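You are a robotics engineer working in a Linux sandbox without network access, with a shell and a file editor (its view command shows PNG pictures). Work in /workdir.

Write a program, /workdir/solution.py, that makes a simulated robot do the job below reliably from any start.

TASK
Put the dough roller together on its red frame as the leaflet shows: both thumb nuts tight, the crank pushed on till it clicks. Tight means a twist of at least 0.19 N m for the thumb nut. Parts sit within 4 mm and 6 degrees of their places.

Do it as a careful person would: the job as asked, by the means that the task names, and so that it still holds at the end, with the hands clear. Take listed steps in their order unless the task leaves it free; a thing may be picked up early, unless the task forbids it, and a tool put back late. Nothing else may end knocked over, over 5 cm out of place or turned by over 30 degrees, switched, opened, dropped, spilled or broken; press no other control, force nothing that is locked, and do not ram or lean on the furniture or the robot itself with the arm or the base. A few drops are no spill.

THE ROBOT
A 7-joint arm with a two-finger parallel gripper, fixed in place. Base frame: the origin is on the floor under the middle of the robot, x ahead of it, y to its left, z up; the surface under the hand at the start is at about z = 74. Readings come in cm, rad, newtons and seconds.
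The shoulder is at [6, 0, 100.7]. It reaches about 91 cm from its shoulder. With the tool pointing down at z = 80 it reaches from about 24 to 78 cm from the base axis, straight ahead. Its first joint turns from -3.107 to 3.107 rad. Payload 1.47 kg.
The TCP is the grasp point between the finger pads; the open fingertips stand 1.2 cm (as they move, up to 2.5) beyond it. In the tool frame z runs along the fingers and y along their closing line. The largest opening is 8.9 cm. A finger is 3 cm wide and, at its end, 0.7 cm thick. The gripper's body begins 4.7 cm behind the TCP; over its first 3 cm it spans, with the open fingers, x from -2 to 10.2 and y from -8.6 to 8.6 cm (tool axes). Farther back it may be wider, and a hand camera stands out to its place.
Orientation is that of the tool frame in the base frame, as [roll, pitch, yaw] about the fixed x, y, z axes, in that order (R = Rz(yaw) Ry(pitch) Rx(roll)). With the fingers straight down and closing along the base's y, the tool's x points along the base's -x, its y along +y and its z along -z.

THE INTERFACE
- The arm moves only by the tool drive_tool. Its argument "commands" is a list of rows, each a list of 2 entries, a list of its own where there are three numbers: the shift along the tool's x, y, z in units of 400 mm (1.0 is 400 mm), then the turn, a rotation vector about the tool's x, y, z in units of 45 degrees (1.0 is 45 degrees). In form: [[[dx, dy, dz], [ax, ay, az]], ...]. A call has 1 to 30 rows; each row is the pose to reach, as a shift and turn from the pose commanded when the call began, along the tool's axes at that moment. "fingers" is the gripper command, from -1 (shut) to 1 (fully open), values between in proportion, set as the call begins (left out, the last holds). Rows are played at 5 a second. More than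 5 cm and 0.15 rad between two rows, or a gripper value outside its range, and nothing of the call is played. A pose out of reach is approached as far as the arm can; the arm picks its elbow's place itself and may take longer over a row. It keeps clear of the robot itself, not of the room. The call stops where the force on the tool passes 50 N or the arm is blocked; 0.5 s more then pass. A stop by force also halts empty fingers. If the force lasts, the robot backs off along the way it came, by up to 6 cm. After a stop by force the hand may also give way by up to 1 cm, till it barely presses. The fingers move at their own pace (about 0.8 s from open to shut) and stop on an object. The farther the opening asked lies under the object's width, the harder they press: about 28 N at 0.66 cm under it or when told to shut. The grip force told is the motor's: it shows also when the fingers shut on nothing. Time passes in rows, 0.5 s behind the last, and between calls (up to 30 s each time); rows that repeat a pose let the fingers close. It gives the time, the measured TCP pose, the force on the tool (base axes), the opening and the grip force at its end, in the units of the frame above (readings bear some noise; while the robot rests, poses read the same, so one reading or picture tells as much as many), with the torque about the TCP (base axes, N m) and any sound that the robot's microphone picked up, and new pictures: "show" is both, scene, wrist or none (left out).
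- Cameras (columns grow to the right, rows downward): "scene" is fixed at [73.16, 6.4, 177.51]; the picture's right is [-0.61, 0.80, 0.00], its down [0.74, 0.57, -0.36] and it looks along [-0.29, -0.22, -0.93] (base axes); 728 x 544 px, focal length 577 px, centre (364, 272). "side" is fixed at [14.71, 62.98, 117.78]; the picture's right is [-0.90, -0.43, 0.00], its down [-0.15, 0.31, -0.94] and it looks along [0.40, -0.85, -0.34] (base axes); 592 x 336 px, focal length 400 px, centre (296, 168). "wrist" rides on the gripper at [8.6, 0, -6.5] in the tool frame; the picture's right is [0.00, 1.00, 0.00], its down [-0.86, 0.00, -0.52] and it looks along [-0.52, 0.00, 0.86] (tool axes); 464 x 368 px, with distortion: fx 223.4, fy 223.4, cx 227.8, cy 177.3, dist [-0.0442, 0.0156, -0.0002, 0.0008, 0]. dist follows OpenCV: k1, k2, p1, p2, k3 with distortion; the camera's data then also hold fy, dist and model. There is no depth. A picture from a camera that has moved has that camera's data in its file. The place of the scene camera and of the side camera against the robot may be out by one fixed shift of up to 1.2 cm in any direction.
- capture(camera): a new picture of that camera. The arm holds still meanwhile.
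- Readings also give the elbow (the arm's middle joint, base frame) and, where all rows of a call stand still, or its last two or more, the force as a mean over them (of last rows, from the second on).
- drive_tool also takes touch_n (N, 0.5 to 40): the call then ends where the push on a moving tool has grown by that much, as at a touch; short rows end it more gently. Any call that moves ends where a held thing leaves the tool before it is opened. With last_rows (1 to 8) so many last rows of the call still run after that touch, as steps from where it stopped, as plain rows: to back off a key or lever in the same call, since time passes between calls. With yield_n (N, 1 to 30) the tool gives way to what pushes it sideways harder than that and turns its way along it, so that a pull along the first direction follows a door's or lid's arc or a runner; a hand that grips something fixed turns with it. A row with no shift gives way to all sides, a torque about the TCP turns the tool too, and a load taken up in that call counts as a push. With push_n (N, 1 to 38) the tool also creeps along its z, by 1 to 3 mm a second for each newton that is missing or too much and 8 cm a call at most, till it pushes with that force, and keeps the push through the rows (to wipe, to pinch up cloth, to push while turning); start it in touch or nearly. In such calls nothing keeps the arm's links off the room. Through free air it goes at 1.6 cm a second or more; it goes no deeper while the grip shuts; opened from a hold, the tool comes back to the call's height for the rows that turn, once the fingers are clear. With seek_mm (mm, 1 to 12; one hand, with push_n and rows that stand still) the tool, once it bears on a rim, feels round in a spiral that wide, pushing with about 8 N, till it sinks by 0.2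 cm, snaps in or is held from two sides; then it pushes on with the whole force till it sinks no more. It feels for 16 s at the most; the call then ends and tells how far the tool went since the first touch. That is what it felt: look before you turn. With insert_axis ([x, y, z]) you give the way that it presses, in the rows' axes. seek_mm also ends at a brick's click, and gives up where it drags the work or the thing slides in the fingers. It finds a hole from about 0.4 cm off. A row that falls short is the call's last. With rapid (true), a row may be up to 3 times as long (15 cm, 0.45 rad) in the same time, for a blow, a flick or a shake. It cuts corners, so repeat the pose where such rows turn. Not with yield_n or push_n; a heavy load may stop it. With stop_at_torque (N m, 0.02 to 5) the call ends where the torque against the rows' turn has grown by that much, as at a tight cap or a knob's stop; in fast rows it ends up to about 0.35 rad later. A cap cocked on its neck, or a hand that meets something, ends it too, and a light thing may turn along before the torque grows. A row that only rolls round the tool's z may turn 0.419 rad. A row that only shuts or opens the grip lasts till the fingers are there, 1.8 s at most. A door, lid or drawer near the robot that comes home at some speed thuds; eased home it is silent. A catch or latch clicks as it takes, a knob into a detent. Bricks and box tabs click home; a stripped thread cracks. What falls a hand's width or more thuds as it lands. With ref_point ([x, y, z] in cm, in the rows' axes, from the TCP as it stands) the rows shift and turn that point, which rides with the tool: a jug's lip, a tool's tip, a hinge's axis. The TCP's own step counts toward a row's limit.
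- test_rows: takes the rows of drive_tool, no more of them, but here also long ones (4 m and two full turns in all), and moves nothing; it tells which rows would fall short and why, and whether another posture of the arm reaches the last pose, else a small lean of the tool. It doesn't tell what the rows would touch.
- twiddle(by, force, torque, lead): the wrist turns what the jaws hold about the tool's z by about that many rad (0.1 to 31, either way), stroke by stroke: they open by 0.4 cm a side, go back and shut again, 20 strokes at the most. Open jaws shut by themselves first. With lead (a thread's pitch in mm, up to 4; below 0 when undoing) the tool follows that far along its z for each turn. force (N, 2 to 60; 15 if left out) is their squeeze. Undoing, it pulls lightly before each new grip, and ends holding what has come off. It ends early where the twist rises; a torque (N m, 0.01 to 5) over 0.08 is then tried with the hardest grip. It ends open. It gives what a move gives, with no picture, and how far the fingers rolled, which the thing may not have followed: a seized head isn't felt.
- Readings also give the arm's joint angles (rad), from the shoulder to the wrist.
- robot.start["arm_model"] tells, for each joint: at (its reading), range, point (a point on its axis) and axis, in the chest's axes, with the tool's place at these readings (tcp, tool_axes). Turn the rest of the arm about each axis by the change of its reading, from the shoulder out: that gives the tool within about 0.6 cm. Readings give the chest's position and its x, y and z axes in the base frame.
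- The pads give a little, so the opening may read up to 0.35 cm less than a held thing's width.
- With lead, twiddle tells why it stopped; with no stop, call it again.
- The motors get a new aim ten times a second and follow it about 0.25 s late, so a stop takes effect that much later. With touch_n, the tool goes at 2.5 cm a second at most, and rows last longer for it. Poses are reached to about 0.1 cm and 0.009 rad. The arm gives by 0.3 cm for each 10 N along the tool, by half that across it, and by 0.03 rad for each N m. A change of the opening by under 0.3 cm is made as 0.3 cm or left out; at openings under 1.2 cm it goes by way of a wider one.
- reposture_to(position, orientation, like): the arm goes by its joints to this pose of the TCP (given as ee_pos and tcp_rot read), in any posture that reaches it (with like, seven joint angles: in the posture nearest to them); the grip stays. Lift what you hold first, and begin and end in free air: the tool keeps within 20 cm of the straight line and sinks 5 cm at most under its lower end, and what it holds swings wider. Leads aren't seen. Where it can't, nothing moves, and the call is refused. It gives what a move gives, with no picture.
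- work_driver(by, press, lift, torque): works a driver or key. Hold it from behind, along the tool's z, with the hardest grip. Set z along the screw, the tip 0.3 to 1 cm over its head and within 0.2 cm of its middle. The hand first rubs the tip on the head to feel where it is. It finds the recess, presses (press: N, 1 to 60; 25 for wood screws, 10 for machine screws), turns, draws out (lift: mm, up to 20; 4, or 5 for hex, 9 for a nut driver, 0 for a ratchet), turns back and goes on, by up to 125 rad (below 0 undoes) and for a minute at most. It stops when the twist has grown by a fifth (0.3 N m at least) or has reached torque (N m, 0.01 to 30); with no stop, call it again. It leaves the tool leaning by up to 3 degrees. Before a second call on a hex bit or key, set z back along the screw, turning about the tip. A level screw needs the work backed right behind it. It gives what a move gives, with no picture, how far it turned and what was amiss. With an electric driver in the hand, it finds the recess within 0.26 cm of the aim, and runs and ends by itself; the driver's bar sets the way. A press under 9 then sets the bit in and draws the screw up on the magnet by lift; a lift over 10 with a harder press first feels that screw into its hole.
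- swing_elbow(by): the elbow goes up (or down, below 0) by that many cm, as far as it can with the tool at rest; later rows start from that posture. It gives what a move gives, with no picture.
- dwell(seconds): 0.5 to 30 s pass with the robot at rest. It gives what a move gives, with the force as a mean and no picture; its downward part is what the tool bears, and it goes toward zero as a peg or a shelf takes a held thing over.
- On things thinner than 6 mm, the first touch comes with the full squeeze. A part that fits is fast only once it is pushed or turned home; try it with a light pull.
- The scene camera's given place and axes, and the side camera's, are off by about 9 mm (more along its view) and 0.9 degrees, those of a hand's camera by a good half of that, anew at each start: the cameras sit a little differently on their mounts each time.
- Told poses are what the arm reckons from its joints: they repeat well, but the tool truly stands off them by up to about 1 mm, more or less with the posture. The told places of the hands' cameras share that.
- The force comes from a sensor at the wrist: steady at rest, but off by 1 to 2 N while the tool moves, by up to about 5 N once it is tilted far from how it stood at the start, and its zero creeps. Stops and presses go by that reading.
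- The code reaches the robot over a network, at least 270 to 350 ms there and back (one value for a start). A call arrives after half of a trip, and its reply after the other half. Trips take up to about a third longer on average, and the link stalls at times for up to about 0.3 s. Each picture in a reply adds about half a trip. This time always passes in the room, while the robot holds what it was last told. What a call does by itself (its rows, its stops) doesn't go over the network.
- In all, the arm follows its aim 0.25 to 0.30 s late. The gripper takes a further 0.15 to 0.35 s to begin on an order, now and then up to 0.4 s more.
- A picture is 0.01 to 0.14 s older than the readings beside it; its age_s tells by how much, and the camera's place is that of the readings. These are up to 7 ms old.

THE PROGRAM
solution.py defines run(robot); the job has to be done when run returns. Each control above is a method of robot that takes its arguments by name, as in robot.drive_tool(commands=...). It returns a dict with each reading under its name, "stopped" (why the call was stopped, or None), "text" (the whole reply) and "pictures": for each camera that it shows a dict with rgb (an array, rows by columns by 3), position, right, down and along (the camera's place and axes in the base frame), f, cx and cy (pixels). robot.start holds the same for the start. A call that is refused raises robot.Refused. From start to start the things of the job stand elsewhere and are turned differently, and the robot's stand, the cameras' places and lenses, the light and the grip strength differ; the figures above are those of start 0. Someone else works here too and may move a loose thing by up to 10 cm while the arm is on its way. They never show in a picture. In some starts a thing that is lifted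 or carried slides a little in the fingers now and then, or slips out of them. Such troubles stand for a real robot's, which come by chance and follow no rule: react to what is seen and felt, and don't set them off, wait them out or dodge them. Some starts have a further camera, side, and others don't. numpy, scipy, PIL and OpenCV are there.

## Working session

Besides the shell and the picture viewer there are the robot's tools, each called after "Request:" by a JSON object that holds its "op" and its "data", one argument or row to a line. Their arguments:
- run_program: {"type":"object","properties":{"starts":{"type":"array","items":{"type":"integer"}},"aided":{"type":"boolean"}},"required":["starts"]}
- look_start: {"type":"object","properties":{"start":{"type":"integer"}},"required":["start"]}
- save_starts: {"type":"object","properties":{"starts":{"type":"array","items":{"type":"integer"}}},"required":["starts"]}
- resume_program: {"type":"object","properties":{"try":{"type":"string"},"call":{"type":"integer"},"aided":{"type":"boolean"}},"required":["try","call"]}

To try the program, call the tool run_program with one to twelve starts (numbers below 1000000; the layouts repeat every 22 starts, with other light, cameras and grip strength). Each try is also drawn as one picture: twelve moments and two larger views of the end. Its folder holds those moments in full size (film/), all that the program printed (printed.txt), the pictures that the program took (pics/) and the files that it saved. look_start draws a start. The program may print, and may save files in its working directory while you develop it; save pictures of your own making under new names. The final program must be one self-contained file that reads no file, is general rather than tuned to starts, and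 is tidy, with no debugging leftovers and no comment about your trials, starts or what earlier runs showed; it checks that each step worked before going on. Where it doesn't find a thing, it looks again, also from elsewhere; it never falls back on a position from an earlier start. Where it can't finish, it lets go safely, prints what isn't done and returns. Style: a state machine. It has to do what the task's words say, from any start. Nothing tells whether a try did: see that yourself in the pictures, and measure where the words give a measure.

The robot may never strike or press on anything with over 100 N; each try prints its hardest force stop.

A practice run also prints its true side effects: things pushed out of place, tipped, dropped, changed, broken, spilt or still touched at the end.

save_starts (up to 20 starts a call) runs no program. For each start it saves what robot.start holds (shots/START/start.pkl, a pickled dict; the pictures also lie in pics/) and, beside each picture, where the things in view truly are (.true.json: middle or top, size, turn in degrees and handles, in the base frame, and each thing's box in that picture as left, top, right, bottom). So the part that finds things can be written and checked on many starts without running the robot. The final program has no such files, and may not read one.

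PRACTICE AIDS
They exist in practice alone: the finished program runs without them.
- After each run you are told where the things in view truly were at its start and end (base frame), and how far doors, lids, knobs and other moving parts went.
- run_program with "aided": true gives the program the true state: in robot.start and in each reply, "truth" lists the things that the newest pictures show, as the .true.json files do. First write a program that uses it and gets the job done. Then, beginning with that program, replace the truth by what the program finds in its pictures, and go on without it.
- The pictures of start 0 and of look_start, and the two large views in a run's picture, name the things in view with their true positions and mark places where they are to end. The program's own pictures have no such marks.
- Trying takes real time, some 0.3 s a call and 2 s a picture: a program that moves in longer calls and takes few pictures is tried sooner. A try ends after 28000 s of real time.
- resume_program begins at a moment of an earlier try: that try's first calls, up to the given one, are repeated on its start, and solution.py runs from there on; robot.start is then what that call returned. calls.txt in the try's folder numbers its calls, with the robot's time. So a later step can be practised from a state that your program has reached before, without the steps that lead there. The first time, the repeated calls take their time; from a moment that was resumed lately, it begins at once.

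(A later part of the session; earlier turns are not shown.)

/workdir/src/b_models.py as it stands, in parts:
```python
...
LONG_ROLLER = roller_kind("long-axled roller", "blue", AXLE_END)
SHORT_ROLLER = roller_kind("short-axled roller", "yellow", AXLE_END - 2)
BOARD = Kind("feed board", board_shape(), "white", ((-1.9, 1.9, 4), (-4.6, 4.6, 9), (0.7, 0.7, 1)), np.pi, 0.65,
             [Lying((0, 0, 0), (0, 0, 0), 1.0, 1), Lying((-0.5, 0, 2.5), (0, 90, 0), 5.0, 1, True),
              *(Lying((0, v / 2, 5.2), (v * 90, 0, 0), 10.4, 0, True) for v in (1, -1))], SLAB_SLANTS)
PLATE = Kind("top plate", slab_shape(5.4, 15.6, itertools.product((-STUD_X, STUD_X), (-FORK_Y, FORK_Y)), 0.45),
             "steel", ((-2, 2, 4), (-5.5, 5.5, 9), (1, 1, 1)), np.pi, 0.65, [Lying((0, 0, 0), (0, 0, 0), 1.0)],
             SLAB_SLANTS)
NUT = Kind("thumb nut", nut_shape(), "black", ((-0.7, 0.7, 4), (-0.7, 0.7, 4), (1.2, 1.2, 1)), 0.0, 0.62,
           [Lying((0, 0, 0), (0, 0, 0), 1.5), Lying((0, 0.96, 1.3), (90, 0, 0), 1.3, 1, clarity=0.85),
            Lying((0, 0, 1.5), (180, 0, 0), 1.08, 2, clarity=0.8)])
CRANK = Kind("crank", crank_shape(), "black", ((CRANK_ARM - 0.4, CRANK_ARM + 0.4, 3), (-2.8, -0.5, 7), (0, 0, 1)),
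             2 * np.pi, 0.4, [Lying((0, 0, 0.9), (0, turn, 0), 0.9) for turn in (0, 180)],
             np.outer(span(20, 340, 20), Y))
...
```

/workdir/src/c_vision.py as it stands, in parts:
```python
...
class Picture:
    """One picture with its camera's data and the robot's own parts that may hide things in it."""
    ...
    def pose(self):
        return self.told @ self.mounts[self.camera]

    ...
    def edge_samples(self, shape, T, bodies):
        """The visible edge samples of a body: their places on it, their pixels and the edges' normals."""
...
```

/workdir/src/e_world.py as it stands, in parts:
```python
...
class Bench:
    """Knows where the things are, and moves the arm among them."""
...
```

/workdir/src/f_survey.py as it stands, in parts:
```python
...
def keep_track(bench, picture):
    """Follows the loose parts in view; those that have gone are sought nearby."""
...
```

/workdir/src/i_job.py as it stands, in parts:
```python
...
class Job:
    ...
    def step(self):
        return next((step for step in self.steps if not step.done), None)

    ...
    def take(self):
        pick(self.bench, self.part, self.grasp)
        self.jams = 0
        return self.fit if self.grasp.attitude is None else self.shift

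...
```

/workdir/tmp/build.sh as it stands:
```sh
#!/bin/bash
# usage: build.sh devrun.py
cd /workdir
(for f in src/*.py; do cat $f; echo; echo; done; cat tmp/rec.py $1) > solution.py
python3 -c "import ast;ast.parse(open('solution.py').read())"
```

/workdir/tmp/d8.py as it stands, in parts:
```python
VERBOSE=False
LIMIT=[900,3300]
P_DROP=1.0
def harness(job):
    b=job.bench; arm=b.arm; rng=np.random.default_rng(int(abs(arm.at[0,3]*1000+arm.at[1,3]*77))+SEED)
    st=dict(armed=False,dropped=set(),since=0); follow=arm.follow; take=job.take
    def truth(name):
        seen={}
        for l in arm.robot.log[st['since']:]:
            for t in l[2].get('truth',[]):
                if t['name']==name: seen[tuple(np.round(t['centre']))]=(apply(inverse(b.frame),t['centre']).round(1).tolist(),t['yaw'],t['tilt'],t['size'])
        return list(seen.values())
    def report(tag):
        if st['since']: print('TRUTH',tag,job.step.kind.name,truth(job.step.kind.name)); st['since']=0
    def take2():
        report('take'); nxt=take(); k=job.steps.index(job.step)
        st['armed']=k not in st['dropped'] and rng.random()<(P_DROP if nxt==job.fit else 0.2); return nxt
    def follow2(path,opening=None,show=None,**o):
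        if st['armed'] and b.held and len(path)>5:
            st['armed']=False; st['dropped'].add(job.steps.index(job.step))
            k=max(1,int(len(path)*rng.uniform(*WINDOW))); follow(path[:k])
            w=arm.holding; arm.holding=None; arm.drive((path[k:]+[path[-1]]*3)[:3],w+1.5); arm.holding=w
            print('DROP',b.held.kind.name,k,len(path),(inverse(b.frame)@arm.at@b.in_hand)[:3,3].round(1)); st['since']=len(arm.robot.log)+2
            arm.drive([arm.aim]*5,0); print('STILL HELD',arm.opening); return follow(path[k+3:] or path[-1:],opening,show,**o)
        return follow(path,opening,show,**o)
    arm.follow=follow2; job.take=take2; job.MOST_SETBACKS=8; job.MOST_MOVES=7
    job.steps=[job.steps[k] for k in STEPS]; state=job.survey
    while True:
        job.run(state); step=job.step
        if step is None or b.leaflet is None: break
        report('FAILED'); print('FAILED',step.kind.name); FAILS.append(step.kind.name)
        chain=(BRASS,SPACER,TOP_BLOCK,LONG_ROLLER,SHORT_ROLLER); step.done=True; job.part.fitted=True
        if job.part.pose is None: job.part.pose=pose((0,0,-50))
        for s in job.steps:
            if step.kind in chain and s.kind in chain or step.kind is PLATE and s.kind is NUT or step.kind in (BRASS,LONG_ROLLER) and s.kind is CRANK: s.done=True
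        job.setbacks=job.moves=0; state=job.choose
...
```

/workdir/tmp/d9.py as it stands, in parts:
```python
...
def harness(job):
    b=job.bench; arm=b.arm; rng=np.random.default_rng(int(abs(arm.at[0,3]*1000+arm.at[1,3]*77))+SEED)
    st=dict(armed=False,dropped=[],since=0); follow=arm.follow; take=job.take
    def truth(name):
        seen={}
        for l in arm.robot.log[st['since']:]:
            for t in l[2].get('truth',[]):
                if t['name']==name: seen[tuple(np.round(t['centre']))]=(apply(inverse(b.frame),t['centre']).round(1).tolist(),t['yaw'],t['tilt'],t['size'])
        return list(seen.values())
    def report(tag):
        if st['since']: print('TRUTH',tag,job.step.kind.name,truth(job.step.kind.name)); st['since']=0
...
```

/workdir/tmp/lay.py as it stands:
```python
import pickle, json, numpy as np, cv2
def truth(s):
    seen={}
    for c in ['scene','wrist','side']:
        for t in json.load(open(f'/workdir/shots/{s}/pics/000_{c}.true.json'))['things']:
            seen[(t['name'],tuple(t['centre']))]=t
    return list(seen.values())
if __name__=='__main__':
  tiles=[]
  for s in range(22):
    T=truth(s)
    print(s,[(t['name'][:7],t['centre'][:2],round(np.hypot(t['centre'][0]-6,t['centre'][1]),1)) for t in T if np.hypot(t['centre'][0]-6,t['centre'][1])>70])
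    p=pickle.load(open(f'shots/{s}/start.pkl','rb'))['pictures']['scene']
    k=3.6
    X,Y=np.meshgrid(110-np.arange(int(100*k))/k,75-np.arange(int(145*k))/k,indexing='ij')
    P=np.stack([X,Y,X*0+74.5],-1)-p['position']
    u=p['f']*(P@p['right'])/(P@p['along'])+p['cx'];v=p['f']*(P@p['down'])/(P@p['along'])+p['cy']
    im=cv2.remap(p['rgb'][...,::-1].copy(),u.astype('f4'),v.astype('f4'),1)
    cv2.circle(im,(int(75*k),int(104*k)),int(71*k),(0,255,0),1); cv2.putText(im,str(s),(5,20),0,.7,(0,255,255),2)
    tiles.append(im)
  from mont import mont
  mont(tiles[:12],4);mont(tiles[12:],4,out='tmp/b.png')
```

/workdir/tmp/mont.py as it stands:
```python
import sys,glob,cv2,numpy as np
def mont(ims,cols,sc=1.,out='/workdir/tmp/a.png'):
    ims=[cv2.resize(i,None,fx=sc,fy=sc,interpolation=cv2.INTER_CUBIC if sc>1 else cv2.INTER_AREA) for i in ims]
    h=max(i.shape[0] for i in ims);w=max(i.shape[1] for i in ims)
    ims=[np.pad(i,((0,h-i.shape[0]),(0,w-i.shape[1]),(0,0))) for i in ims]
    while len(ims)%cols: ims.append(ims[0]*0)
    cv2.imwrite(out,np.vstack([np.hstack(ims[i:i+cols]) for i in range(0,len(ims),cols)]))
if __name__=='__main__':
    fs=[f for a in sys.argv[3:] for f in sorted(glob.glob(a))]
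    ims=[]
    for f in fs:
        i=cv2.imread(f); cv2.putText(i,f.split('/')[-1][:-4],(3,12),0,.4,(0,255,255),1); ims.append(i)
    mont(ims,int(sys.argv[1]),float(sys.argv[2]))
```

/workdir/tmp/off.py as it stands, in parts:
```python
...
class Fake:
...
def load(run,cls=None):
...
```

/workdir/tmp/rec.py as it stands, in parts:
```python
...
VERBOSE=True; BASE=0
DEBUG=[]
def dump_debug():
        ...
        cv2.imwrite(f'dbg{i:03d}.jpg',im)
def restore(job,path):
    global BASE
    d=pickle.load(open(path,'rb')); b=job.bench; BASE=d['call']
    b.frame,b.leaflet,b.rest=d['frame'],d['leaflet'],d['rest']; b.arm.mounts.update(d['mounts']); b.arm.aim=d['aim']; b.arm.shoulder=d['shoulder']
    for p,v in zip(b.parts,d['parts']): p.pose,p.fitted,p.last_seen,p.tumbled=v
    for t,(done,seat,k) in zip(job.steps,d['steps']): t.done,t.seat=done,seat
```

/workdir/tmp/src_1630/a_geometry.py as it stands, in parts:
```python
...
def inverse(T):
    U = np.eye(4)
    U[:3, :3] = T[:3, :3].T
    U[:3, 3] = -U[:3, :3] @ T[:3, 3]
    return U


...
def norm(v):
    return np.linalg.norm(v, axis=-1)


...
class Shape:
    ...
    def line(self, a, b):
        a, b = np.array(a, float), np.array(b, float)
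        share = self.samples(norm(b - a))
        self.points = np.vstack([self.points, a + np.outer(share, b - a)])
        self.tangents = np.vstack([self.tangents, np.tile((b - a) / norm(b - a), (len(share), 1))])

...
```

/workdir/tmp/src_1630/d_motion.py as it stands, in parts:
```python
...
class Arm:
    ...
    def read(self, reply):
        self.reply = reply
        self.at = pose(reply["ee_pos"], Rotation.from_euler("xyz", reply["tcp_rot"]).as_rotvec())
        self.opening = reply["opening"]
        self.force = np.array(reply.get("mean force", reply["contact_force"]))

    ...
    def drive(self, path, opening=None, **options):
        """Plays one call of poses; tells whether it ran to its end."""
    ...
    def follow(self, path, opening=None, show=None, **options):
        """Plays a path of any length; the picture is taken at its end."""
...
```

Request:
{"op": "run_program", "data": {
  "starts": [68,69,70,71,72,73,74,75]
}}

```text
start 68: the program ran to its end; ended at 928 s after 243 calls; force stops 0; side effects: none; picture: runs/024_start68/film.png
truly, at the start (base frame, cm): brass bearing block middle [56.4, -37.7, 74.9], turned -150.0 degrees; brass bearing block middle [67.9, -26.7, 74.9], turned 133.0 degrees; spacer block middle [55.9, -31.2, 75.7], turned -26.0 degrees; spacer block middle [36.4, -30.3, 75.7], turned -12.0 degrees; top block middle [66.5, -12.9, 75.2], turned 89.0 degrees; top block middle [69.3, -19.1, 75.2], turned 160.0 degrees; long-axled roller middle [45.3, 29.7, 76.4], turned -10.0 degrees; short-axled roller middle [52.4, 29.5, 76.4], turned -10.0 degrees; feed board middle [68.7, 16.6, 74.5], turned -89.0 degrees; feed board middle [40.4, -13.1, 74.5], turned -160.0 degrees; top plate middle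 [68.8, 31.7, 74.5], turned -138.0 degrees; crank middle [56.3, -20.4, 74.9], turned 16.0 degrees; thumb nut middle [79.7, -32.3, 74.7], turned 90.0 degrees; thumb nut middle [59.6, -11.4, 74.7], turned -135.0 degrees
truly, at the end (base frame, cm): brass bearing block middle [55.8, -5.1, 80.1], turned -90.0 degrees; brass bearing block middle [55.8, 8.2, 80.1], turned 90.0 degrees; spacer block middle [55.8, 8.1, 82.7], turned 90.0 degrees; spacer block middle [55.8, -5.1, 82.7], turned 90.0 degrees; top block middle [55.8, -5.1, 85.7], turned 90.0 degrees; top block middle [55.8, 8.1, 85.7], turned 90.0 degrees; long-axled roller middle [55.8, 1.2, 80.9], turned -180.0 degrees; short-axled roller middle [55.8, 2.1, 84.4], turned 0.0 degrees; feed board middle [60.2, 1.6, 81.9], turned 90.0 degrees; feed board middle [51.4, 1.6, 81.9], turned 90.0 degrees; top plate middle [55.9, 1.5, 87.4], turned -90.0 degrees; crank middle [55.9, -9.3, 78.7], turned 2.0 degrees; thumb nut middle [53.8, 8.1, 88.7], turned 75.0 degrees; thumb nut middle [57.8, -5.1, 88.7], turned -133.0 degrees
done 14 setbacks ['the fingers did not get hold of the space']
real 1182 in calls 994

start 69: the program ran to its end; ended at 1031 s after 268 calls; force stops 0; side effects: none; picture: runs/024_start69/film.png
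truly, at the start (base frame, cm): brass bearing block middle [38.5, -28.9, 74.9], turned 165.0 degrees; brass bearing block middle [52.7, -37.8, 74.9], turned 122.0 degrees; spacer block middle [29.4, -43.1, 75.7], turned -88.0 degrees; spacer block middle [47.1, -35.9, 75.7], turned 156.0 degrees; top block middle [42.0, -56.0, 75.2], turned 39.0 degrees; top block middle [27.1, -38.0, 75.2], turned 47.0 degrees; long-axled roller middle [43.6, -1.2, 76.4], turned -22.0 degrees; short-axled roller middle [50.5, -3.0, 76.4], turned -22.0 degrees; feed board middle [70.1, -18.4, 74.5], turned -162.0 degrees; feed board middle [70.7, -32.1, 74.5], turned -73.0 degrees; top plate middle [77.3, 2.2, 74.5], turned 13.0 degrees; crank middle [61.4, -37.9, 74.9], turned 15.0 degrees; thumb nut middle [52.9, -44.5, 74.7], turned 105.0 degrees; thumb nut middle [68.9, -57.3, 74.7], turned -38.0 degrees; roller rest middle [47.2, -2.1, 75.0], turned -112.0 degrees
truly, at the end (base frame, cm): brass bearing block middle [55.8, -30.1, 80.1], turned -90.0 degrees; brass bearing block middle [55.8, -16.8, 80.1], turned 90.0 degrees; spacer block middle [55.8, -16.8, 82.7], turned -90.0 degrees; spacer block middle [55.8, -30.1, 82.7], turned -90.0 degrees; top block middle [55.8, -16.8, 85.7], turned 90.0 degrees; top block middle [55.8, -30.0, 85.7], turned 90.0 degrees; long-axled roller middle [55.9, -23.7, 80.9], turned 180.0 degrees; short-axled roller middle [55.8, -22.9, 84.4], turned 0.0 degrees; feed board middle [51.4, -23.4, 81.9], turned -90.0 degrees; feed board middle [60.2, -23.4, 81.9], turned -90.0 degrees; top plate middle [55.8, -23.5, 87.4], turned 90.0 degrees; crank middle [55.9, -34.3, 78.7], turned 1.0 degrees; thumb nut middle [57.8, -30.1, 88.7], turned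 114.0 degrees; thumb nut middle [53.8, -16.9, 88.7], turned -40.0 degrees; roller rest middle [47.0, -2.0, 75.0], turned -112.0 degrees
done 14 setbacks ['the part has left the fingers', 'the fingers met something on their way do']
real 1371 in calls 1036

start 70: the program ran to its end; ended at 910 s after 240 calls; force stops 0; side effects: none; picture: runs/024_start70/film.png
truly, at the start (base frame, cm): brass bearing block middle [66.5, -32.1, 74.9], turned 76.0 degrees; brass bearing block middle [61.4, -20.8, 74.9], turned -156.0 degrees; spacer block middle [58.9, -28.1, 75.7], turned 77.0 degrees; spacer block middle [39.7, -16.7, 75.7], turned -109.0 degrees; top block middle [77.7, -41.6, 75.2], turned -20.0 degrees; top block middle [49.6, -28.3, 75.2], turned 125.0 degrees; long-axled roller middle [46.0, 20.9, 76.4], turned -32.0 degrees; short-axled roller middle [52.5, 18.1, 76.4], turned -32.0 degrees; feed board middle [65.2, 13.1, 74.5], turned 67.0 degrees; feed board middle [78.2, -14.3, 74.5], turned -84.0 degrees; top plate middle [70.8, -10.4, 74.5], turned 89.0 degrees; crank middle [69.2, -26.0, 74.9], turned 10.0 degrees; thumb nut middle [53.0, -41.7, 74.7], turned -31.0 degrees; thumb nut middle [48.5, -13.7, 74.7], turned -128.0 degrees
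truly, at the end (base frame, cm): brass bearing block middle [60.8, 3.2, 80.1], turned 90.0 degrees; brass bearing block middle [60.8, -10.1, 80.1], turned -90.0 degrees; spacer block middle [60.8, 3.2, 82.7], turned 90.0 degrees; spacer block middle [60.8, -10.1, 82.7], turned -90.0 degrees; top block middle [60.8, 3.1, 85.7], turned 91.0 degrees; top block middle [60.9, -10.1, 85.7], turned 90.0 degrees; long-axled roller middle [60.8, -3.8, 80.9], turned -180.0 degrees; short-axled roller middle [60.8, -3.0, 84.4], turned 0.0 degrees; feed board middle [56.4, -3.4, 81.9], turned 90.0 degrees; feed board middle [65.2, -3.4, 81.9], turned 90.0 degrees; top plate middle [60.8, -3.4, 87.4], turned 90.0 degrees; crank middle [60.9, -14.3, 78.7], turned 2.0 degrees; thumb nut middle [58.8, 3.1, 88.7], turned -21.0 degrees; thumb nut middle [62.8, -10.1, 88.7], turned -152.0 degrees; roller rest middle [49.0, 19.7, 75.0], turned -121.0 degrees
done 14 setbacks []
real 1162 in calls 975

start 71: the program ran to its end; ended at 919 s after 248 calls; force stops 0; side effects: none; picture: runs/024_start71/film.png
truly, at the start (base frame, cm): brass bearing block middle [59.1, -40.2, 74.9], turned -179.0 degrees; brass bearing block middle [69.3, -39.4, 74.9], turned -13.0 degrees; spacer block middle [38.1, -35.8, 75.7], turned 100.0 degrees; spacer block middle [42.0, -23.3, 75.7], turned 87.0 degrees; top block middle [47.4, -12.3, 75.2], turned -3.0 degrees; top block middle [59.5, -27.3, 75.2], turned -141.0 degrees; long-axled roller middle [47.2, 9.1, 76.4], turned 18.0 degrees; short-axled roller middle [53.5, 12.1, 76.4], turned 18.0 degrees; feed board middle [73.6, -3.2, 74.5], turned -141.0 degrees; feed board middle [73.7, -17.6, 74.5], turned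 -84.0 degrees; top plate middle [68.5, 11.9, 74.5], turned -81.0 degrees; crank middle [74.0, -29.3, 74.9], turned 8.0 degrees; thumb nut middle [62.8, -49.1, 74.7], turned -160.0 degrees; thumb nut middle [47.7, -38.6, 74.7], turned 179.0 degrees
truly, at the end (base frame, cm): brass bearing block middle [60.8, -20.1, 80.1], turned -90.0 degrees; brass bearing block middle [60.8, -6.8, 80.1], turned 90.0 degrees; spacer block middle [60.8, -6.8, 82.7], turned 90.0 degrees; spacer block middle [60.8, -20.1, 82.7], turned 90.0 degrees; top block middle [60.8, -20.1, 85.7], turned 90.0 degrees; top block middle [60.8, -6.9, 85.7], turned -90.0 degrees; long-axled roller middle [60.8, -13.7, 80.9], turned -180.0 degrees; short-axled roller middle [60.8, -12.9, 84.4], turned 0.0 degrees; feed board middle [56.4, -13.4, 81.9], turned -90.0 degrees; feed board middle [65.2, -13.4, 81.9], turned -90.0 degrees; top plate middle [60.9, -13.5, 87.4], turned -90.0 degrees; crank middle [60.8, -24.3, 78.7], turned 1.0 degrees; thumb nut middle [58.8, -6.9, 88.7], turned -152.0 degrees; thumb nut middle [62.8, -20.1, 88.7], turned 178.0 degrees; roller rest middle [50.3, 10.6, 75.0], turned -72.0 degrees
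done 14 setbacks []
real 1198 in calls 1018

start 72: the program did not end by itself; ended at 622 s after 217 calls; force stops 0; side effects: none; picture: runs/024_start72/film.png
truly, at the start (base frame, cm): brass bearing block middle [38.0, -2.6, 74.9], turned 75.0 degrees; brass bearing block middle [33.5, -12.7, 74.9], turned 174.0 degrees; spacer block middle [41.6, -17.3, 75.7], turned -86.0 degrees; spacer block middle [44.7, -26.6, 75.7], turned -57.0 degrees; top block middle [53.2, -38.3, 75.2], turned 129.0 degrees; top block middle [78.2, -23.6, 75.2], turned 120.0 degrees; long-axled roller middle [44.3, 21.8, 76.4], turned -32.0 degrees; short-axled roller middle [50.7, 18.9, 76.4], turned -32.0 degrees; feed board middle [70.4, 8.9, 74.5], turned 3.0 degrees; feed board middle [64.6, -8.9, 74.5], turned -164.0 degrees; top plate middle [69.8, 31.4, 74.5], turned -36.0 degrees; crank middle [66.7, -21.9, 74.9], turned 16.0 degrees; thumb nut middle [75.6, -30.4, 74.7], turned -74.0 degrees; thumb nut middle [59.9, -30.7, 74.7], turned -138.0 degrees
truly, at the end (base frame, cm): brass bearing block middle [55.8, 8.1, 80.1], turned 90.0 degrees; brass bearing block middle [55.8, -5.1, 80.1], turned -90.0 degrees; spacer block middle [55.8, -5.1, 82.7], turned -90.0 degrees; spacer block middle [55.8, 8.1, 82.7], turned -90.0 degrees; top block middle [55.8, -5.0, 85.7], turned 90.0 degrees; top block middle [55.8, 8.1, 85.7], turned -91.0 degrees; long-axled roller middle [55.8, 1.1, 80.9], turned 0.0 degrees; short-axled roller middle [55.8, 2.0, 84.4], turned 0.0 degrees; feed board middle [60.2, 1.6, 81.9], turned -89.0 degrees; feed board middle [51.4, 1.6, 81.9], turned -90.0 degrees; top plate middle [55.8, 1.6, 87.4], turned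 -90.0 degrees; crank middle [66.7, -21.9, 74.9], turned 16.0 degrees; thumb nut middle [75.6, -30.4, 74.7], turned -74.0 degrees; thumb nut middle [56.0, -38.1, 74.7], turned -138.0 degrees; leaflet middle [87.2, 1.9, 87.3], turned -90.0 degrees

start 73: the program ran to its end; ended at 966 s after 241 calls; force stops 0; side effects: none; picture: runs/024_start73/film.png
truly, at the start (base frame, cm): brass bearing block middle [69.2, -37.6, 74.9], turned 91.0 degrees; brass bearing block middle [58.4, 17.1, 74.9], turned 84.0 degrees; spacer block middle [46.6, -24.8, 75.7], turned -96.0 degrees; spacer block middle [58.4, -13.8, 75.7], turned 54.0 degrees; top block middle [48.0, -20.3, 75.2], turned -72.0 degrees; top block middle [53.0, -35.8, 75.2], turned -60.0 degrees; long-axled roller middle [42.0, 25.5, 76.4], turned -6.0 degrees; short-axled roller middle [49.0, 25.8, 76.4], turned -6.0 degrees; feed board middle [35.7, -0.8, 74.5], turned -43.0 degrees; feed board middle [72.6, -5.4, 74.5], turned 90.0 degrees; top plate middle [62.3, 34.3, 74.5], turned -47.0 degrees; crank middle [59.9, -21.0, 74.9], turned 27.0 degrees; thumb nut middle [73.0, -23.4, 74.7], turned 123.0 degrees; thumb nut middle [38.6, -9.9, 74.7], turned 144.0 degrees
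truly, at the end (base frame, cm): brass bearing block middle [55.8, 8.2, 80.1], turned 90.0 degrees; brass bearing block middle [55.9, -5.0, 80.1], turned 90.0 degrees; spacer block middle [55.8, -5.1, 82.7], turned -90.0 degrees; spacer block middle [55.8, 8.2, 82.7], turned 90.0 degrees; top block middle [55.8, -5.1, 85.7], turned -91.0 degrees; top block middle [55.8, 8.2, 85.7], turned -89.0 degrees; long-axled roller middle [55.9, 1.3, 80.9], turned -180.0 degrees; short-axled roller middle [55.8, 2.0, 84.4], turned 0.0 degrees; feed board middle [51.4, 1.6, 81.9], turned 90.0 degrees; feed board middle [60.2, 1.6, 81.9], turned 90.0 degrees; top plate middle [55.9, 1.6, 87.4], turned 90.0 degrees; crank middle [55.9, -9.3, 78.7], turned 5.0 degrees; thumb nut middle [53.8, 8.1, 88.7], turned 108.0 degrees; thumb nut middle [57.8, -5.1, 88.7], turned 123.0 degrees
done 14 setbacks ['the part has left the fingers']
real 1297 in calls 967

start 74: the program ran to its end; ended at 1031 s after 260 calls; force stops 0; side effects: none; picture: runs/024_start74/film.png
truly, at the start (base frame, cm): brass bearing block middle [47.2, -2.4, 74.9], turned -54.0 degrees; brass bearing block middle [75.0, -47.4, 74.9], turned -79.0 degrees; spacer block middle [60.5, -38.3, 75.7], turned 115.0 degrees; spacer block middle [72.1, -38.2, 75.7], turned 80.0 degrees; top block middle [59.9, -43.2, 75.2], turned 126.0 degrees; top block middle [34.5, -18.8, 75.2], turned -62.0 degrees; long-axled roller middle [47.6, 11.3, 76.4], turned 19.0 degrees; short-axled roller middle [53.9, 14.5, 76.4], turned 19.0 degrees; feed board middle [67.0, -2.3, 74.5], turned -76.0 degrees; feed board middle [68.3, -17.6, 74.5], turned -82.0 degrees; top plate middle [67.3, 14.3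, 74.5], turned 105.0 degrees; crank middle [62.0, -30.3, 74.9], turned 22.0 degrees; thumb nut middle [52.2, -49.1, 74.7], turned -32.0 degrees; thumb nut middle [54.0, -30.0, 74.7], turned -84.0 degrees; roller rest middle [50.9, 12.9, 75.0], turned -71.0 degrees
truly, at the end (base frame, cm): brass bearing block middle [55.8, -20.1, 80.1], turned -90.0 degrees; brass bearing block middle [55.8, -6.8, 80.1], turned -90.0 degrees; spacer block middle [55.8, -20.1, 82.7], turned 90.0 degrees; spacer block middle [55.8, -6.8, 82.7], turned 90.0 degrees; top block middle [55.8, -6.8, 85.7], turned 90.0 degrees; top block middle [55.8, -20.1, 85.7], turned -90.0 degrees; long-axled roller middle [55.9, -13.7, 80.9], turned -180.0 degrees; short-axled roller middle [55.8, -12.8, 84.4], turned 0.0 degrees; feed board middle [51.4, -13.4, 81.9], turned -90.0 degrees; feed board middle [60.2, -13.4, 81.9], turned 91.0 degrees; top plate middle [55.8, -13.4, 87.4], turned -90.0 degrees; crank middle [55.9, -24.3, 78.7], turned 178.0 degrees; thumb nut middle [53.8, -6.9, 88.7], turned -46.0 degrees; thumb nut middle [57.8, -20.1, 88.7], turned -78.0 degrees; roller rest middle [50.4, 12.8, 75.0], turned -71.0 degrees
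done 14 setbacks ['the part has left the fingers', 'the part has left the fingers']
real 1443 in calls 1106

start 75: the program ran to its end; ended at 965 s after 255 calls; force stops 0; side effects: none; picture: runs/024_start75/film.png
truly, at the start (base frame, cm): brass bearing block middle [44.9, -16.5, 74.9], turned 43.0 degrees; brass bearing block middle [45.9, -25.8, 74.9], turned 50.0 degrees; spacer block middle [74.0, -26.6, 75.7], turned -10.0 degrees; spacer block middle [56.1, -32.2, 75.7], turned 70.0 degrees; top block middle [54.7, -24.7, 75.2], turned -14.0 degrees; top block middle [74.9, -35.4, 75.2], turned 167.0 degrees; long-axled roller middle [52.8, 17.2, 76.4], turned 11.0 degrees; short-axled roller middle [59.5, 19.4, 76.4], turned 11.0 degrees; feed board middle [74.3, -3.8, 74.5], turned -52.0 degrees; feed board middle [41.4, -3.5, 74.5], turned 139.0 degrees; top plate middle [73.8, 17.2, 74.5], turned 13.0 degrees; crank middle [66.4, -31.2, 74.9], turned -5.0 degrees; thumb nut middle [69.9, -43.5, 74.7], turned 143.0 degrees; thumb nut middle [72.0, -15.8, 74.7], turned -162.0 degrees
truly, at the end (base frame, cm): brass bearing block middle [60.8, -15.1, 80.1], turned 90.0 degrees; brass bearing block middle [60.8, -1.8, 80.1], turned 90.0 degrees; spacer block middle [60.8, -1.8, 82.7], turned -90.0 degrees; spacer block middle [60.8, -15.1, 82.7], turned 90.0 degrees; top block middle [60.8, -15.0, 85.7], turned 90.0 degrees; top block middle [60.8, -1.9, 85.7], turned 90.0 degrees; long-axled roller middle [60.8, -8.7, 80.9], turned -180.0 degrees; short-axled roller middle [60.7, -7.9, 84.4], turned 0.0 degrees; feed board middle [65.2, -8.4, 81.9], turned 90.0 degrees; feed board middle [56.4, -8.4, 81.9],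 turned -90.0 degrees; top plate middle [60.7, -8.4, 87.4], turned 90.0 degrees; crank middle [60.8, -19.3, 78.7], turned 178.0 degrees; thumb nut middle [58.8, -1.9, 88.7], turned 140.0 degrees; thumb nut middle [62.8, -15.1, 88.7], turned -3.0 degrees
done 14 setbacks []
real 1201 in calls 1010
```

```bash
cd /workdir; ls -la runs/024_start72 | head -20; cat runs/024_start72/printed.txt | tail; tail -25 runs/024_start72/out.txt | cut -c1-250; tail -5 runs/024_start72/calls.txt; dmesg 2>/dev/null | tail -8; free -m
```

```text
total 1360
drwxr-xr-x  4 agent agent    4096 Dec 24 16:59 .
drwxr-xr-x 77 agent agent    4096 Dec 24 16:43 ..
-rw-r--r--  1 agent agent    4852 Jan  1  1970 calls.txt
drwxr-xr-x  2 agent agent    4096 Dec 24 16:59 film
-rw-r--r--  1 agent agent 1154611 Jan  1  1970 film.png
-rw-r--r--  1 agent agent    5226 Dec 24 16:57 out.txt
drwxr-xr-x  2 agent agent    4096 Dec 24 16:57 pics
-rw-r--r--  1 agent agent       0 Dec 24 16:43 printed.txt
-rw-r--r--  1 agent agent  112658 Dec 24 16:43 solution.py
-rw-r--r--  1 agent agent    4132 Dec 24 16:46 state01_18.pkl
-rw-r--r--  1 agent agent    4449 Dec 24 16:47 state02_30.pkl
-rw-r--r--  1 agent agent    4766 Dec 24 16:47 state03_42.pkl
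-rw-r--r--  1 agent agent    5083 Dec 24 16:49 state04_56.pkl
-rw-r--r--  1 agent agent    5400 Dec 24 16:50 state05_71.pkl
-rw-r--r--  1 agent agent    5717 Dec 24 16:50 state06_83.pkl
-rw-r--r--  1 agent agent    6034 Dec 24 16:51 state07_95.pkl
-rw-r--r--  1 agent agent    6351 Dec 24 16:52 state08_117.pkl
-rw-r--r--  1 agent agent    6668 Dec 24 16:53 state09_144.pkl
-rw-r--r--  1 agent agent    6985 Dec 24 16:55 state10_178.pkl
feed board # 162 t 467.0 fit [ 19.  62.  92. 181.  15.   0.] 2.5
  hold [ 0.   -0.12  0.  ] [ 0.3 -0.   0.4] sure 0.39 w 0.99
  frame [-0.18 -0.03] 0.03
  slide [-0.2   0.    0.47] [-0.   2.7 -0. ] sure 0.89 frame 0.80 [0.62 0.88]
  lowered [-0.01  0.07  0.06] want -0.05 F [-0.9  1.7  0.7]
  pulled [-0.02  0.17  0.03] F [-0.6 -0.2  0.6] w 0.99 False
  seated [-0.04  0.11  0.01] [-0.1 -1.   0.9] sure 1.02
top plate # 178 t 509.1 fit [ 26.  71.  82. 118.   0.   0.] 6.9
  took [-0.04  0.  ] sure 0.87 w 5.39
setback: the part has left the fingers
  lost at [13.6  2.1 11.4] # 184
  leads top plate [69.   5.5 74.5]L0=1.12 [69.9 10.1 74.5]L0=0.40 [68.1  0.9 74.5]L0=0.36
  make top plate [69.   5.5 74.5]L0=1.12 [69.9 10.1 74.5]L0=0.35 [71.7  4.4 82.9]L0=0.16 [1.12]
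top plate # 189 t 545.4 move [  7.  64.  82. 252.   0.   0.] 6.9
  took [-0.04 -0.09] sure 1.06 w 5.39
  hold [ 0.24 -0.24  0.02] [-0.1 -0.  -0.2] sure 0.89 w 5.39
  put -0.02
top plate # 198 t 578.7 fit [  5.  66.  82. 270.   0.   0.] 6.9
  took [ 0.01 -0.04] sure 1.02 w 5.39
  hold [ 0.01  0.06 -0.01] [-0.1 -0.1  0. ] sure 0.96 w 5.39
  frame [-0.01  0.  ] 0.04
  lowered [0.   0.04 0.05] want -0.20 F [ 0.5  0.1 -1.6]
  seated [ 0.    0.03 -0.04] [-0.3  0.4  0.1] sure 0.95
thumb nut # 210 t 606.9 fit [-30.  62.  83. 180.   0.   0.] 4.1
setback: the fingers did not get hold of the thumb nut
213 612.1 s drive_tool
214 613.7 s drive_tool
215 615.9 s drive_tool
216 618.5 s drive_tool
217 621.8 s drive_tool
               total        used        free      shared  buff/cache   available
Mem:            3984         368        3336          13         511        3616
Swap:              0           0           0
```

```bash
cd /workdir/tmp; cat > t50.py <<'E'
from off import *
import json,resource
st=pickle.load(open('/workdir/runs/024_start68/log.pkl','rb'))[0]
b=Bench(Fake(st)); d=pickle.load(open(glob.glob('/workdir/runs/024_start72/state11*')[0],'rb'))
b.frame,b.leaflet,b.rest=d['frame'],d['leaflet'],d['rest']; b.arm.mounts.update(d['mounts'])
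for p,v in zip(b.parts,d['parts']): p.pose,p.fitted,p.last_seen,p.tumbled=v
data=json.load(open('/workdir/runs/024_start72/pics/254_wrist.json')); data['rgb']=cv2.imread('/workdir/runs/024_start72/pics/254_wrist.png')[...,::-1]
p=Picture('wrist',data,b.arm.mounts,np.eye(4),[]); keep_track(b,p)
print([(q.kind.name,None if q.pose is None else q.pose[:3,3]) for q in b.parts if not q.fitted],resource.getrusage(0).ru_maxrss/1e3,'MB', sum(v.nbytes for v in vars(p).values() if hasattr(v,'nbytes'))/1e6)
E
python3 t50.py; for s in 69 73 74 68; do echo == $s; grep -A9 "^setback" ../runs/024_start$s/out.txt | grep -v "^  lowered\|^  frame\|^  took\|^  hold" | cut -c1-170; done
```

```text
  see thumb nut moved 0.86 sure 0.20
  find thumb nut 1.07 [ 56.  -38.2  74. ]
[('crank', array([ 64.569, -22.007,  74.9  ])), ('thumb nut', array([ 56.018, -38.211,  74.   ])), ('thumb nut', array([ 75.802, -30.618,  74.   ]))] 135.4 MB 8.19644
== 69
setback: the part has left the fingers
  lost at [-16.9   5.    6.3] # 67
  find top plate 0.00 [22.6 -6.6 74. ]
  leads spacer bl [ 37.8 -26.7  75.8]L0=0.86 [ 44.5 -26.2  75. ]L1=0.60 [ 47.5 -25.5  75.6]L2=0.57
  make spacer bl [ 37.8 -26.6  75.8]L0=1.16 [ 34.7 -28.1  75. ]L1=0.35 [ 37.9 -26.1  75. ]L1=0.30 [1.16, 0.35, 0.29]
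spacer block # 71 t 251.3 fit [-40.  41.  85. 234.   0.   0.] 3.4
--
setback: the fingers met something on their way down
top plate # 194 t 595.8 move [  1.  69.  82. 192.  -0.  -0.] 6.9
  see top plate moved 1.23 sure 0.24
  find top plate 0.90 [83.1 -1.  74. ]
top plate # 195 t 597.7 move [ -1.  77.  83. 199.  15.   5.] 6.9
  put 0.04
top plate # 204 t 619.4 fit [ -2.  65.  82. 180.  -0.   0.] 6.9
== 73
setback: the part has left the fingers
  lost at [  7.9 -13.3   9.3] # 155
  leads feed boar [ 57.9 -11.1  76.5]L1=0.95 [ 61.1 -11.1  76.5]L1=0.60 [ 62.2 -11.1  79.2]L3=0.57
  make feed boar [ 58.  -11.   76.5]L1=0.87 [ 58.  -11.   76.5]L1=0.83 [ 60.6 -11.   76.5]L1=0.43 [0.2, 0.87, 0.36, 0.36]
feed board # 159 t 480.4 move [-11.  57.  86. 190. -24.  -4.] 2.5
  put 0.01
feed board # 168 t 515.1 fit [-21.  48.  92.  94.   1. -15.] 2.5
== 74
setback: the part has left the fingers
  lost at [  1.2 -19.8   6.4] # 62
  leads spacer bl [ 61.4 -33.1  75.8]L0=0.85 [ 62.6 -26.   75.8]L0=0.77 [ 63.1 -26.9  77. ]L2=0.72
  make spacer bl [ 61.4 -33.1  75.8]L0=0.97 [ 56.2 -29.9  75.6]L2=0.50 [ 55.1 -29.3  75. ]L1=0.43 [0.97, 0.43, 0.5]
spacer block # 66 t 244.2 fit [-31.  65.  85. 200.  -0.  -0.] 2.9
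  seated [-0.    0.02  0.21] [ 0.2  0.2 -1.6] sure 1.01
--
setback: the part has left the fingers
  lost at [ -9.3 -18.8   4.2] # 117
  leads top block [ 38.5 -33.2  75.2]L0=0.94 [ 55.4 -31.7  76.3]L1=0.31 [ 40.9 -33.9  75. ]L1=0.22
  make top block [ 38.5 -33.3  75.2]L0=1.27 [ 38.5 -33.3  75.2]L3=1.09 [ 38.6 -33.1  75. ]L1=0.65 [1.27, 0.65, 0.55, 1.09]
top block # 122 t 389.2 fit [-46.  47.  84. 223.   0.   0.] 3.4
  seated [-0.   -0.16  0.01] [-0.8  0.2 -0.6] sure 1.16
== 68
setback: the fingers did not get hold of the spacer block
spacer block # 48 t 167.4 fit [-45.  43.  85. 123.   0.   0.] 3.4
  see spacer bl moved 0.35 sure 0.05
  find spacer bl 1.27 [ 41.7 -34.3  74. ]
spacer block # 49 t 168.7 fit [-44.  49.  85. 129.   0.   0.] 3.4
  see spacer bl moved 0.44 sure 1.45
```

```bash
cd /workdir; python3 - <<'E'
s=open('tmp/rec.py').read()
a=s.index('DEBUG=[]'); b=s.index('def restore')
s=s[:a]+'''class Debug(list):
    n=0
    def append(s,x):
        list.append(s,x)
        while len(s)>2: s.dump()
    def extend(s,xs):
        for x in xs: s.append(x)
    def dump(s):
        p,bodies=s.pop(0); sc=2; im=cv2.resize((255*(np.clip(p.rgb[...,::-1],0,255)/255)**.75).astype('u1'),None,fx=sc,fy=sc,interpolation=cv2.INTER_CUBIC)
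        for k,(sh,T) in enumerate(bodies):
            _,px,_,_=p.edge_samples(sh,T,[b for b in bodies if b[1] is not T])
            for u,v in (px+.5)*sc-.5: cv2.circle(im,(int(round(u)),int(round(v))),0 if k else 1,(255,255,0) if k else (0,255,0),-1)
        cv2.imwrite(f'dbg{s.n:03d}.jpg',im); s.n+=1
DEBUG=Debug()
def dump_debug():
    import resource
    while DEBUG: DEBUG.dump()
    print('MB',resource.getrusage(0).ru_maxrss//1000)
'''+s[b:]
open('tmp/rec.py','w').write(s)
E
cat > tmp/t51.py <<'E'
import pickle,glob,numpy as np,re
for d in sorted(glob.glob('/workdir/runs/0*'))[-70:]:
    try: out=open(d+'/out.txt').read()
    except: continue
    if 'DROP' in out or 'lost at' not in out: continue
    try: st,log=pickle.load(open(d+'/log.pkl','rb'))
    except: continue
    log=[l for l in log if l[0]!='capture']
    for i,l in enumerate(log):
        if 'left the tool' in (l[2].get('stopped') or ''):
            j=max(k for k in range(i) if log[k][1].get('fingers')==-1)
            a,b=np.array(log[j][2]['ee_pos']),np.array(l[2]['ee_pos'])
            print(d[-11:],i+1,'w',log[j][2]['opening'],'calls after grip',i-j,l[2]['stopped'][:18],'of',len(l[1]['commands']),'dt %.1f'%(l[2]['t']-log[j][2]['t']),'dist %.0f'%np.linalg.norm((a-b)[:2]),'dz %.0f'%(b-a)[2])
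E
python3 tmp/t51.py
```

```text
/014_start0 61 w 5.0 calls after grip 2 stopped in row 5:  of 19 dt 4.2 dist 0 dz 19
/014_start2 48 w 5.0 calls after grip 1 stopped in row 2:  of 2 dt 1.9 dist 0 dz 4
015_start16 166 w 5.13 calls after grip 1 stopped in row 2:  of 2 dt 1.7 dist 0 dz 4
/015_start2 37 w 5.0 calls after grip 1 stopped in row 2:  of 2 dt 1.9 dist 0 dz 4
/015_start2 120 w 5.0 calls after grip 2 stopped in row 4:  of 4 dt 3.2 dist 2 dz 5
017_start38 60 w 4.99 calls after grip 2 stopped in row 18: of 23 dt 6.5 dist 5 dz 11
017_start41 51 w 5.02 calls after grip 1 stopped in row 2:  of 2 dt 1.8 dist 0 dz 4
017_start41 116 w 0.99 calls after grip 1 stopped in row 2:  of 2 dt 1.7 dist 0 dz 4
017_start41 126 w 5.02 calls after grip 2 stopped in row 9:  of 19 dt 4.9 dist 2 dz 8
017_start41 136 w 5.02 calls after grip 2 stopped in row 30: of 30 dt 8.8 dist 5 dz 10
018_start38 19 w 1.87 calls after grip 1 stopped in row 2:  of 2 dt 1.7 dist 0 dz 4
018_start38 236 w 2.47 calls after grip 2 stopped in row 3:  of 11 dt 3.3 dist 0 dz 13
018_start41 97 w 3.2 calls after grip 2 stopped in row 8:  of 8 dt 4.1 dist 6 dz 3
018_start41 199 w 0.99 calls after grip 3 stopped in row 15: of 17 dt 9.4 dist 38 dz 0
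019_start45 149 w 5.08 calls after grip 3 stopped in row 12: of 21 dt 10.8 dist 2 dz 9
019_start46 134 w 0.99 calls after grip 3 stopped in row 11: of 16 dt 8.5 dist 30 dz 3
019_start47 100 w 1.91 calls after grip 2 stopped in row 5:  of 29 dt 3.9 dist 11 dz 10
019_start47 144 w 5.05 calls after grip 2 stopped in row 19: of 20 dt 8.8 dist 16 dz 23
019_start50 130 w 1.92 calls after grip 2 stopped in row 15: of 19 dt 5.5 dist 33 dz 16
019_start50 256 w 1.02 calls after grip 1 stopped in row 2:  of 2 dt 1.4 dist 0 dz 4
019_start51 72 w 1.92 calls after grip 2 stopped in row 9:  of 27 dt 4.7 dist 22 dz 6
024_start69 67 w 1.88 calls after grip 2 stopped in row 8:  of 28 dt 4.7 dist 26 dz 6
024_start73 155 w 1.01 calls after grip 1 stopped in row 2:  of 2 dt 1.5 dist 0 dz 4
024_start74 62 w 1.89 calls after grip 2 stopped in row 5:  of 17 dt 3.8 dist 6 dz 6
024_start74 117 w 1.92 calls after grip 2 stopped in row 9:  of 23 dt 4.4 dist 18 dz 4
```

```bash
cd /workdir; python3 - <<'E'
s=open('tmp/d8.py').read()
a=s.index("    def take2():"); b=s.index("    arm.follow=follow2")
s=s[:a]+'''    def take2():
        report('take'); st['armed']=rng.random()<P_DROP.get(job.step.kind,0.3) and st['dropped'].count(job.step)<2; st['left']=rng.uniform(0.2,5.5)
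        return take()
    def follow2(path,opening=None,show=None,**o):
        if st['armed'] and b.held:
            per=0.3 if 'touch_n' in o else 0.2
            if st['left']>per*len(path)+0.5: st['left']-=per*len(path)+0.5
            else:
                st['armed']=False; st['dropped'].append(job.step); job.setbacks=job.moves=0
                k=int(np.clip(st['left']/per,1,len(path))); follow(path[:k],**o)
                w=arm.holding; arm.holding=None; arm.drive(([] if o else path[k:])[:3] or [arm.aim]*3,w+1.5); arm.holding=w
                print('DROP',b.held.kind.name,k,len(path),(inverse(b.frame)@arm.at@b.in_hand)[:3,3].round(1)); st['since']=len(arm.robot.log)+2
                arm.drive([arm.aim]*5,0); print('STILL HELD',arm.opening); return follow(arm.line(path[-1]) if o else path[k+3:] or path[-1:],opening,show,**o)
        return follow(path,opening,show,**o)
'''+s[b:]
s=s.replace("dropped=set()","dropped=[]").replace("P_DROP=1.0","P_DROP={LONG_ROLLER:.55,SHORT_ROLLER:.55,CRANK:.6,NUT:.4,PLATE:.4,BOARD:.25}").replace("LIMIT=[900,3300]","LIMIT=[700,2700]").replace("SEED=0","SEED=5")
s=s.replace("job.MOST_SETBACKS=8; job.MOST_MOVES=7","job.MOST_SETBACKS=7; job.MOST_MOVES=7")
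s=s.replace("        if job.part.pose is None: job.part.pose=pose((0,0,-50))\n","        break\n")
open('tmp/d10.py','w').write(s)
E
sed -n 1,45p tmp/d10.py; tmp/build.sh tmp/d10.py
```

```text
VERBOSE=False
LIMIT=[700,2700]
P_DROP={LONG_ROLLER:.55,SHORT_ROLLER:.55,CRANK:.6,NUT:.4,PLATE:.4,BOARD:.25}
def harness(job):
    b=job.bench; arm=b.arm; rng=np.random.default_rng(int(abs(arm.at[0,3]*1000+arm.at[1,3]*77))+SEED)
    st=dict(armed=False,dropped=[],since=0); follow=arm.follow; take=job.take
    def truth(name):
        seen={}
        for l in arm.robot.log[st['since']:]:
            for t in l[2].get('truth',[]):
                if t['name']==name: seen[tuple(np.round(t['centre']))]=(apply(inverse(b.frame),t['centre']).round(1).tolist(),t['yaw'],t['tilt'],t['size'])
        return list(seen.values())
    def report(tag):
        if st['since']: print('TRUTH',tag,job.step.kind.name,truth(job.step.kind.name)); st['since']=0
    def take2():
        report('take'); st['armed']=rng.random()<P_DROP.get(job.step.kind,0.3) and st['dropped'].count(job.step)<2; st['left']=rng.uniform(0.2,5.5)
        return take()
    def follow2(path,opening=None,show=None,**o):
        if st['armed'] and b.held:
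            per=0.3 if 'touch_n' in o else 0.2
            if st['left']>per*len(path)+0.5: st['left']-=per*len(path)+0.5
            else:
                st['armed']=False; st['dropped'].append(job.step); job.setbacks=job.moves=0
                k=int(np.clip(st['left']/per,1,len(path))); follow(path[:k],**o)
                w=arm.holding; arm.holding=None; arm.drive(([] if o else path[k:])[:3] or [arm.aim]*3,w+1.5); arm.holding=w
                print('DROP',b.held.kind.name,k,len(path),(inverse(b.frame)@arm.at@b.in_hand)[:3,3].round(1)); st['since']=len(arm.robot.log)+2
                arm.drive([arm.aim]*5,0); print('STILL HELD',arm.opening); return follow(arm.line(path[-1]) if o else path[k+3:] or path[-1:],opening,show,**o)
        return follow(path,opening,show,**o)
    arm.follow=follow2; job.take=take2; job.MOST_SETBACKS=7; job.MOST_MOVES=7
    job.steps=[job.steps[k] for k in STEPS]; state=job.survey
    while True:
        job.run(state); step=job.step
        if step is None or b.leaflet is None: break
        report('FAILED'); print('FAILED',step.kind.name); FAILS.append(step.kind.name)
        chain=(BRASS,SPACER,TOP_BLOCK,LONG_ROLLER,SHORT_ROLLER); step.done=True; job.part.fitted=True
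        break
        for s in job.steps:
            if step.kind in chain and s.kind in chain or step.kind is PLATE and s.kind is NUT or step.kind in (BRASS,LONG_ROLLER) and s.kind is CRANK: s.done=True
        job.setbacks=job.moves=0; state=job.choose
FAILS=[]; SEED=5; WINDOW=(0.15,1.0); STEPS=range(14)
def run(robot):
    import sys
    robot=Recorder(robot); np.set_printoptions(suppress=True)
    out=sys.stdout; sys.stdout=open('out.txt','w',buffering=1)
    try:
```

```bash
cd /workdir; sed -i 's/^        break$/        if job.part.pose is None: job.part.pose=pose((0,0,-50))/' tmp/d10.py; tmp/build.sh tmp/d10.py
```

```text
(no output)
```

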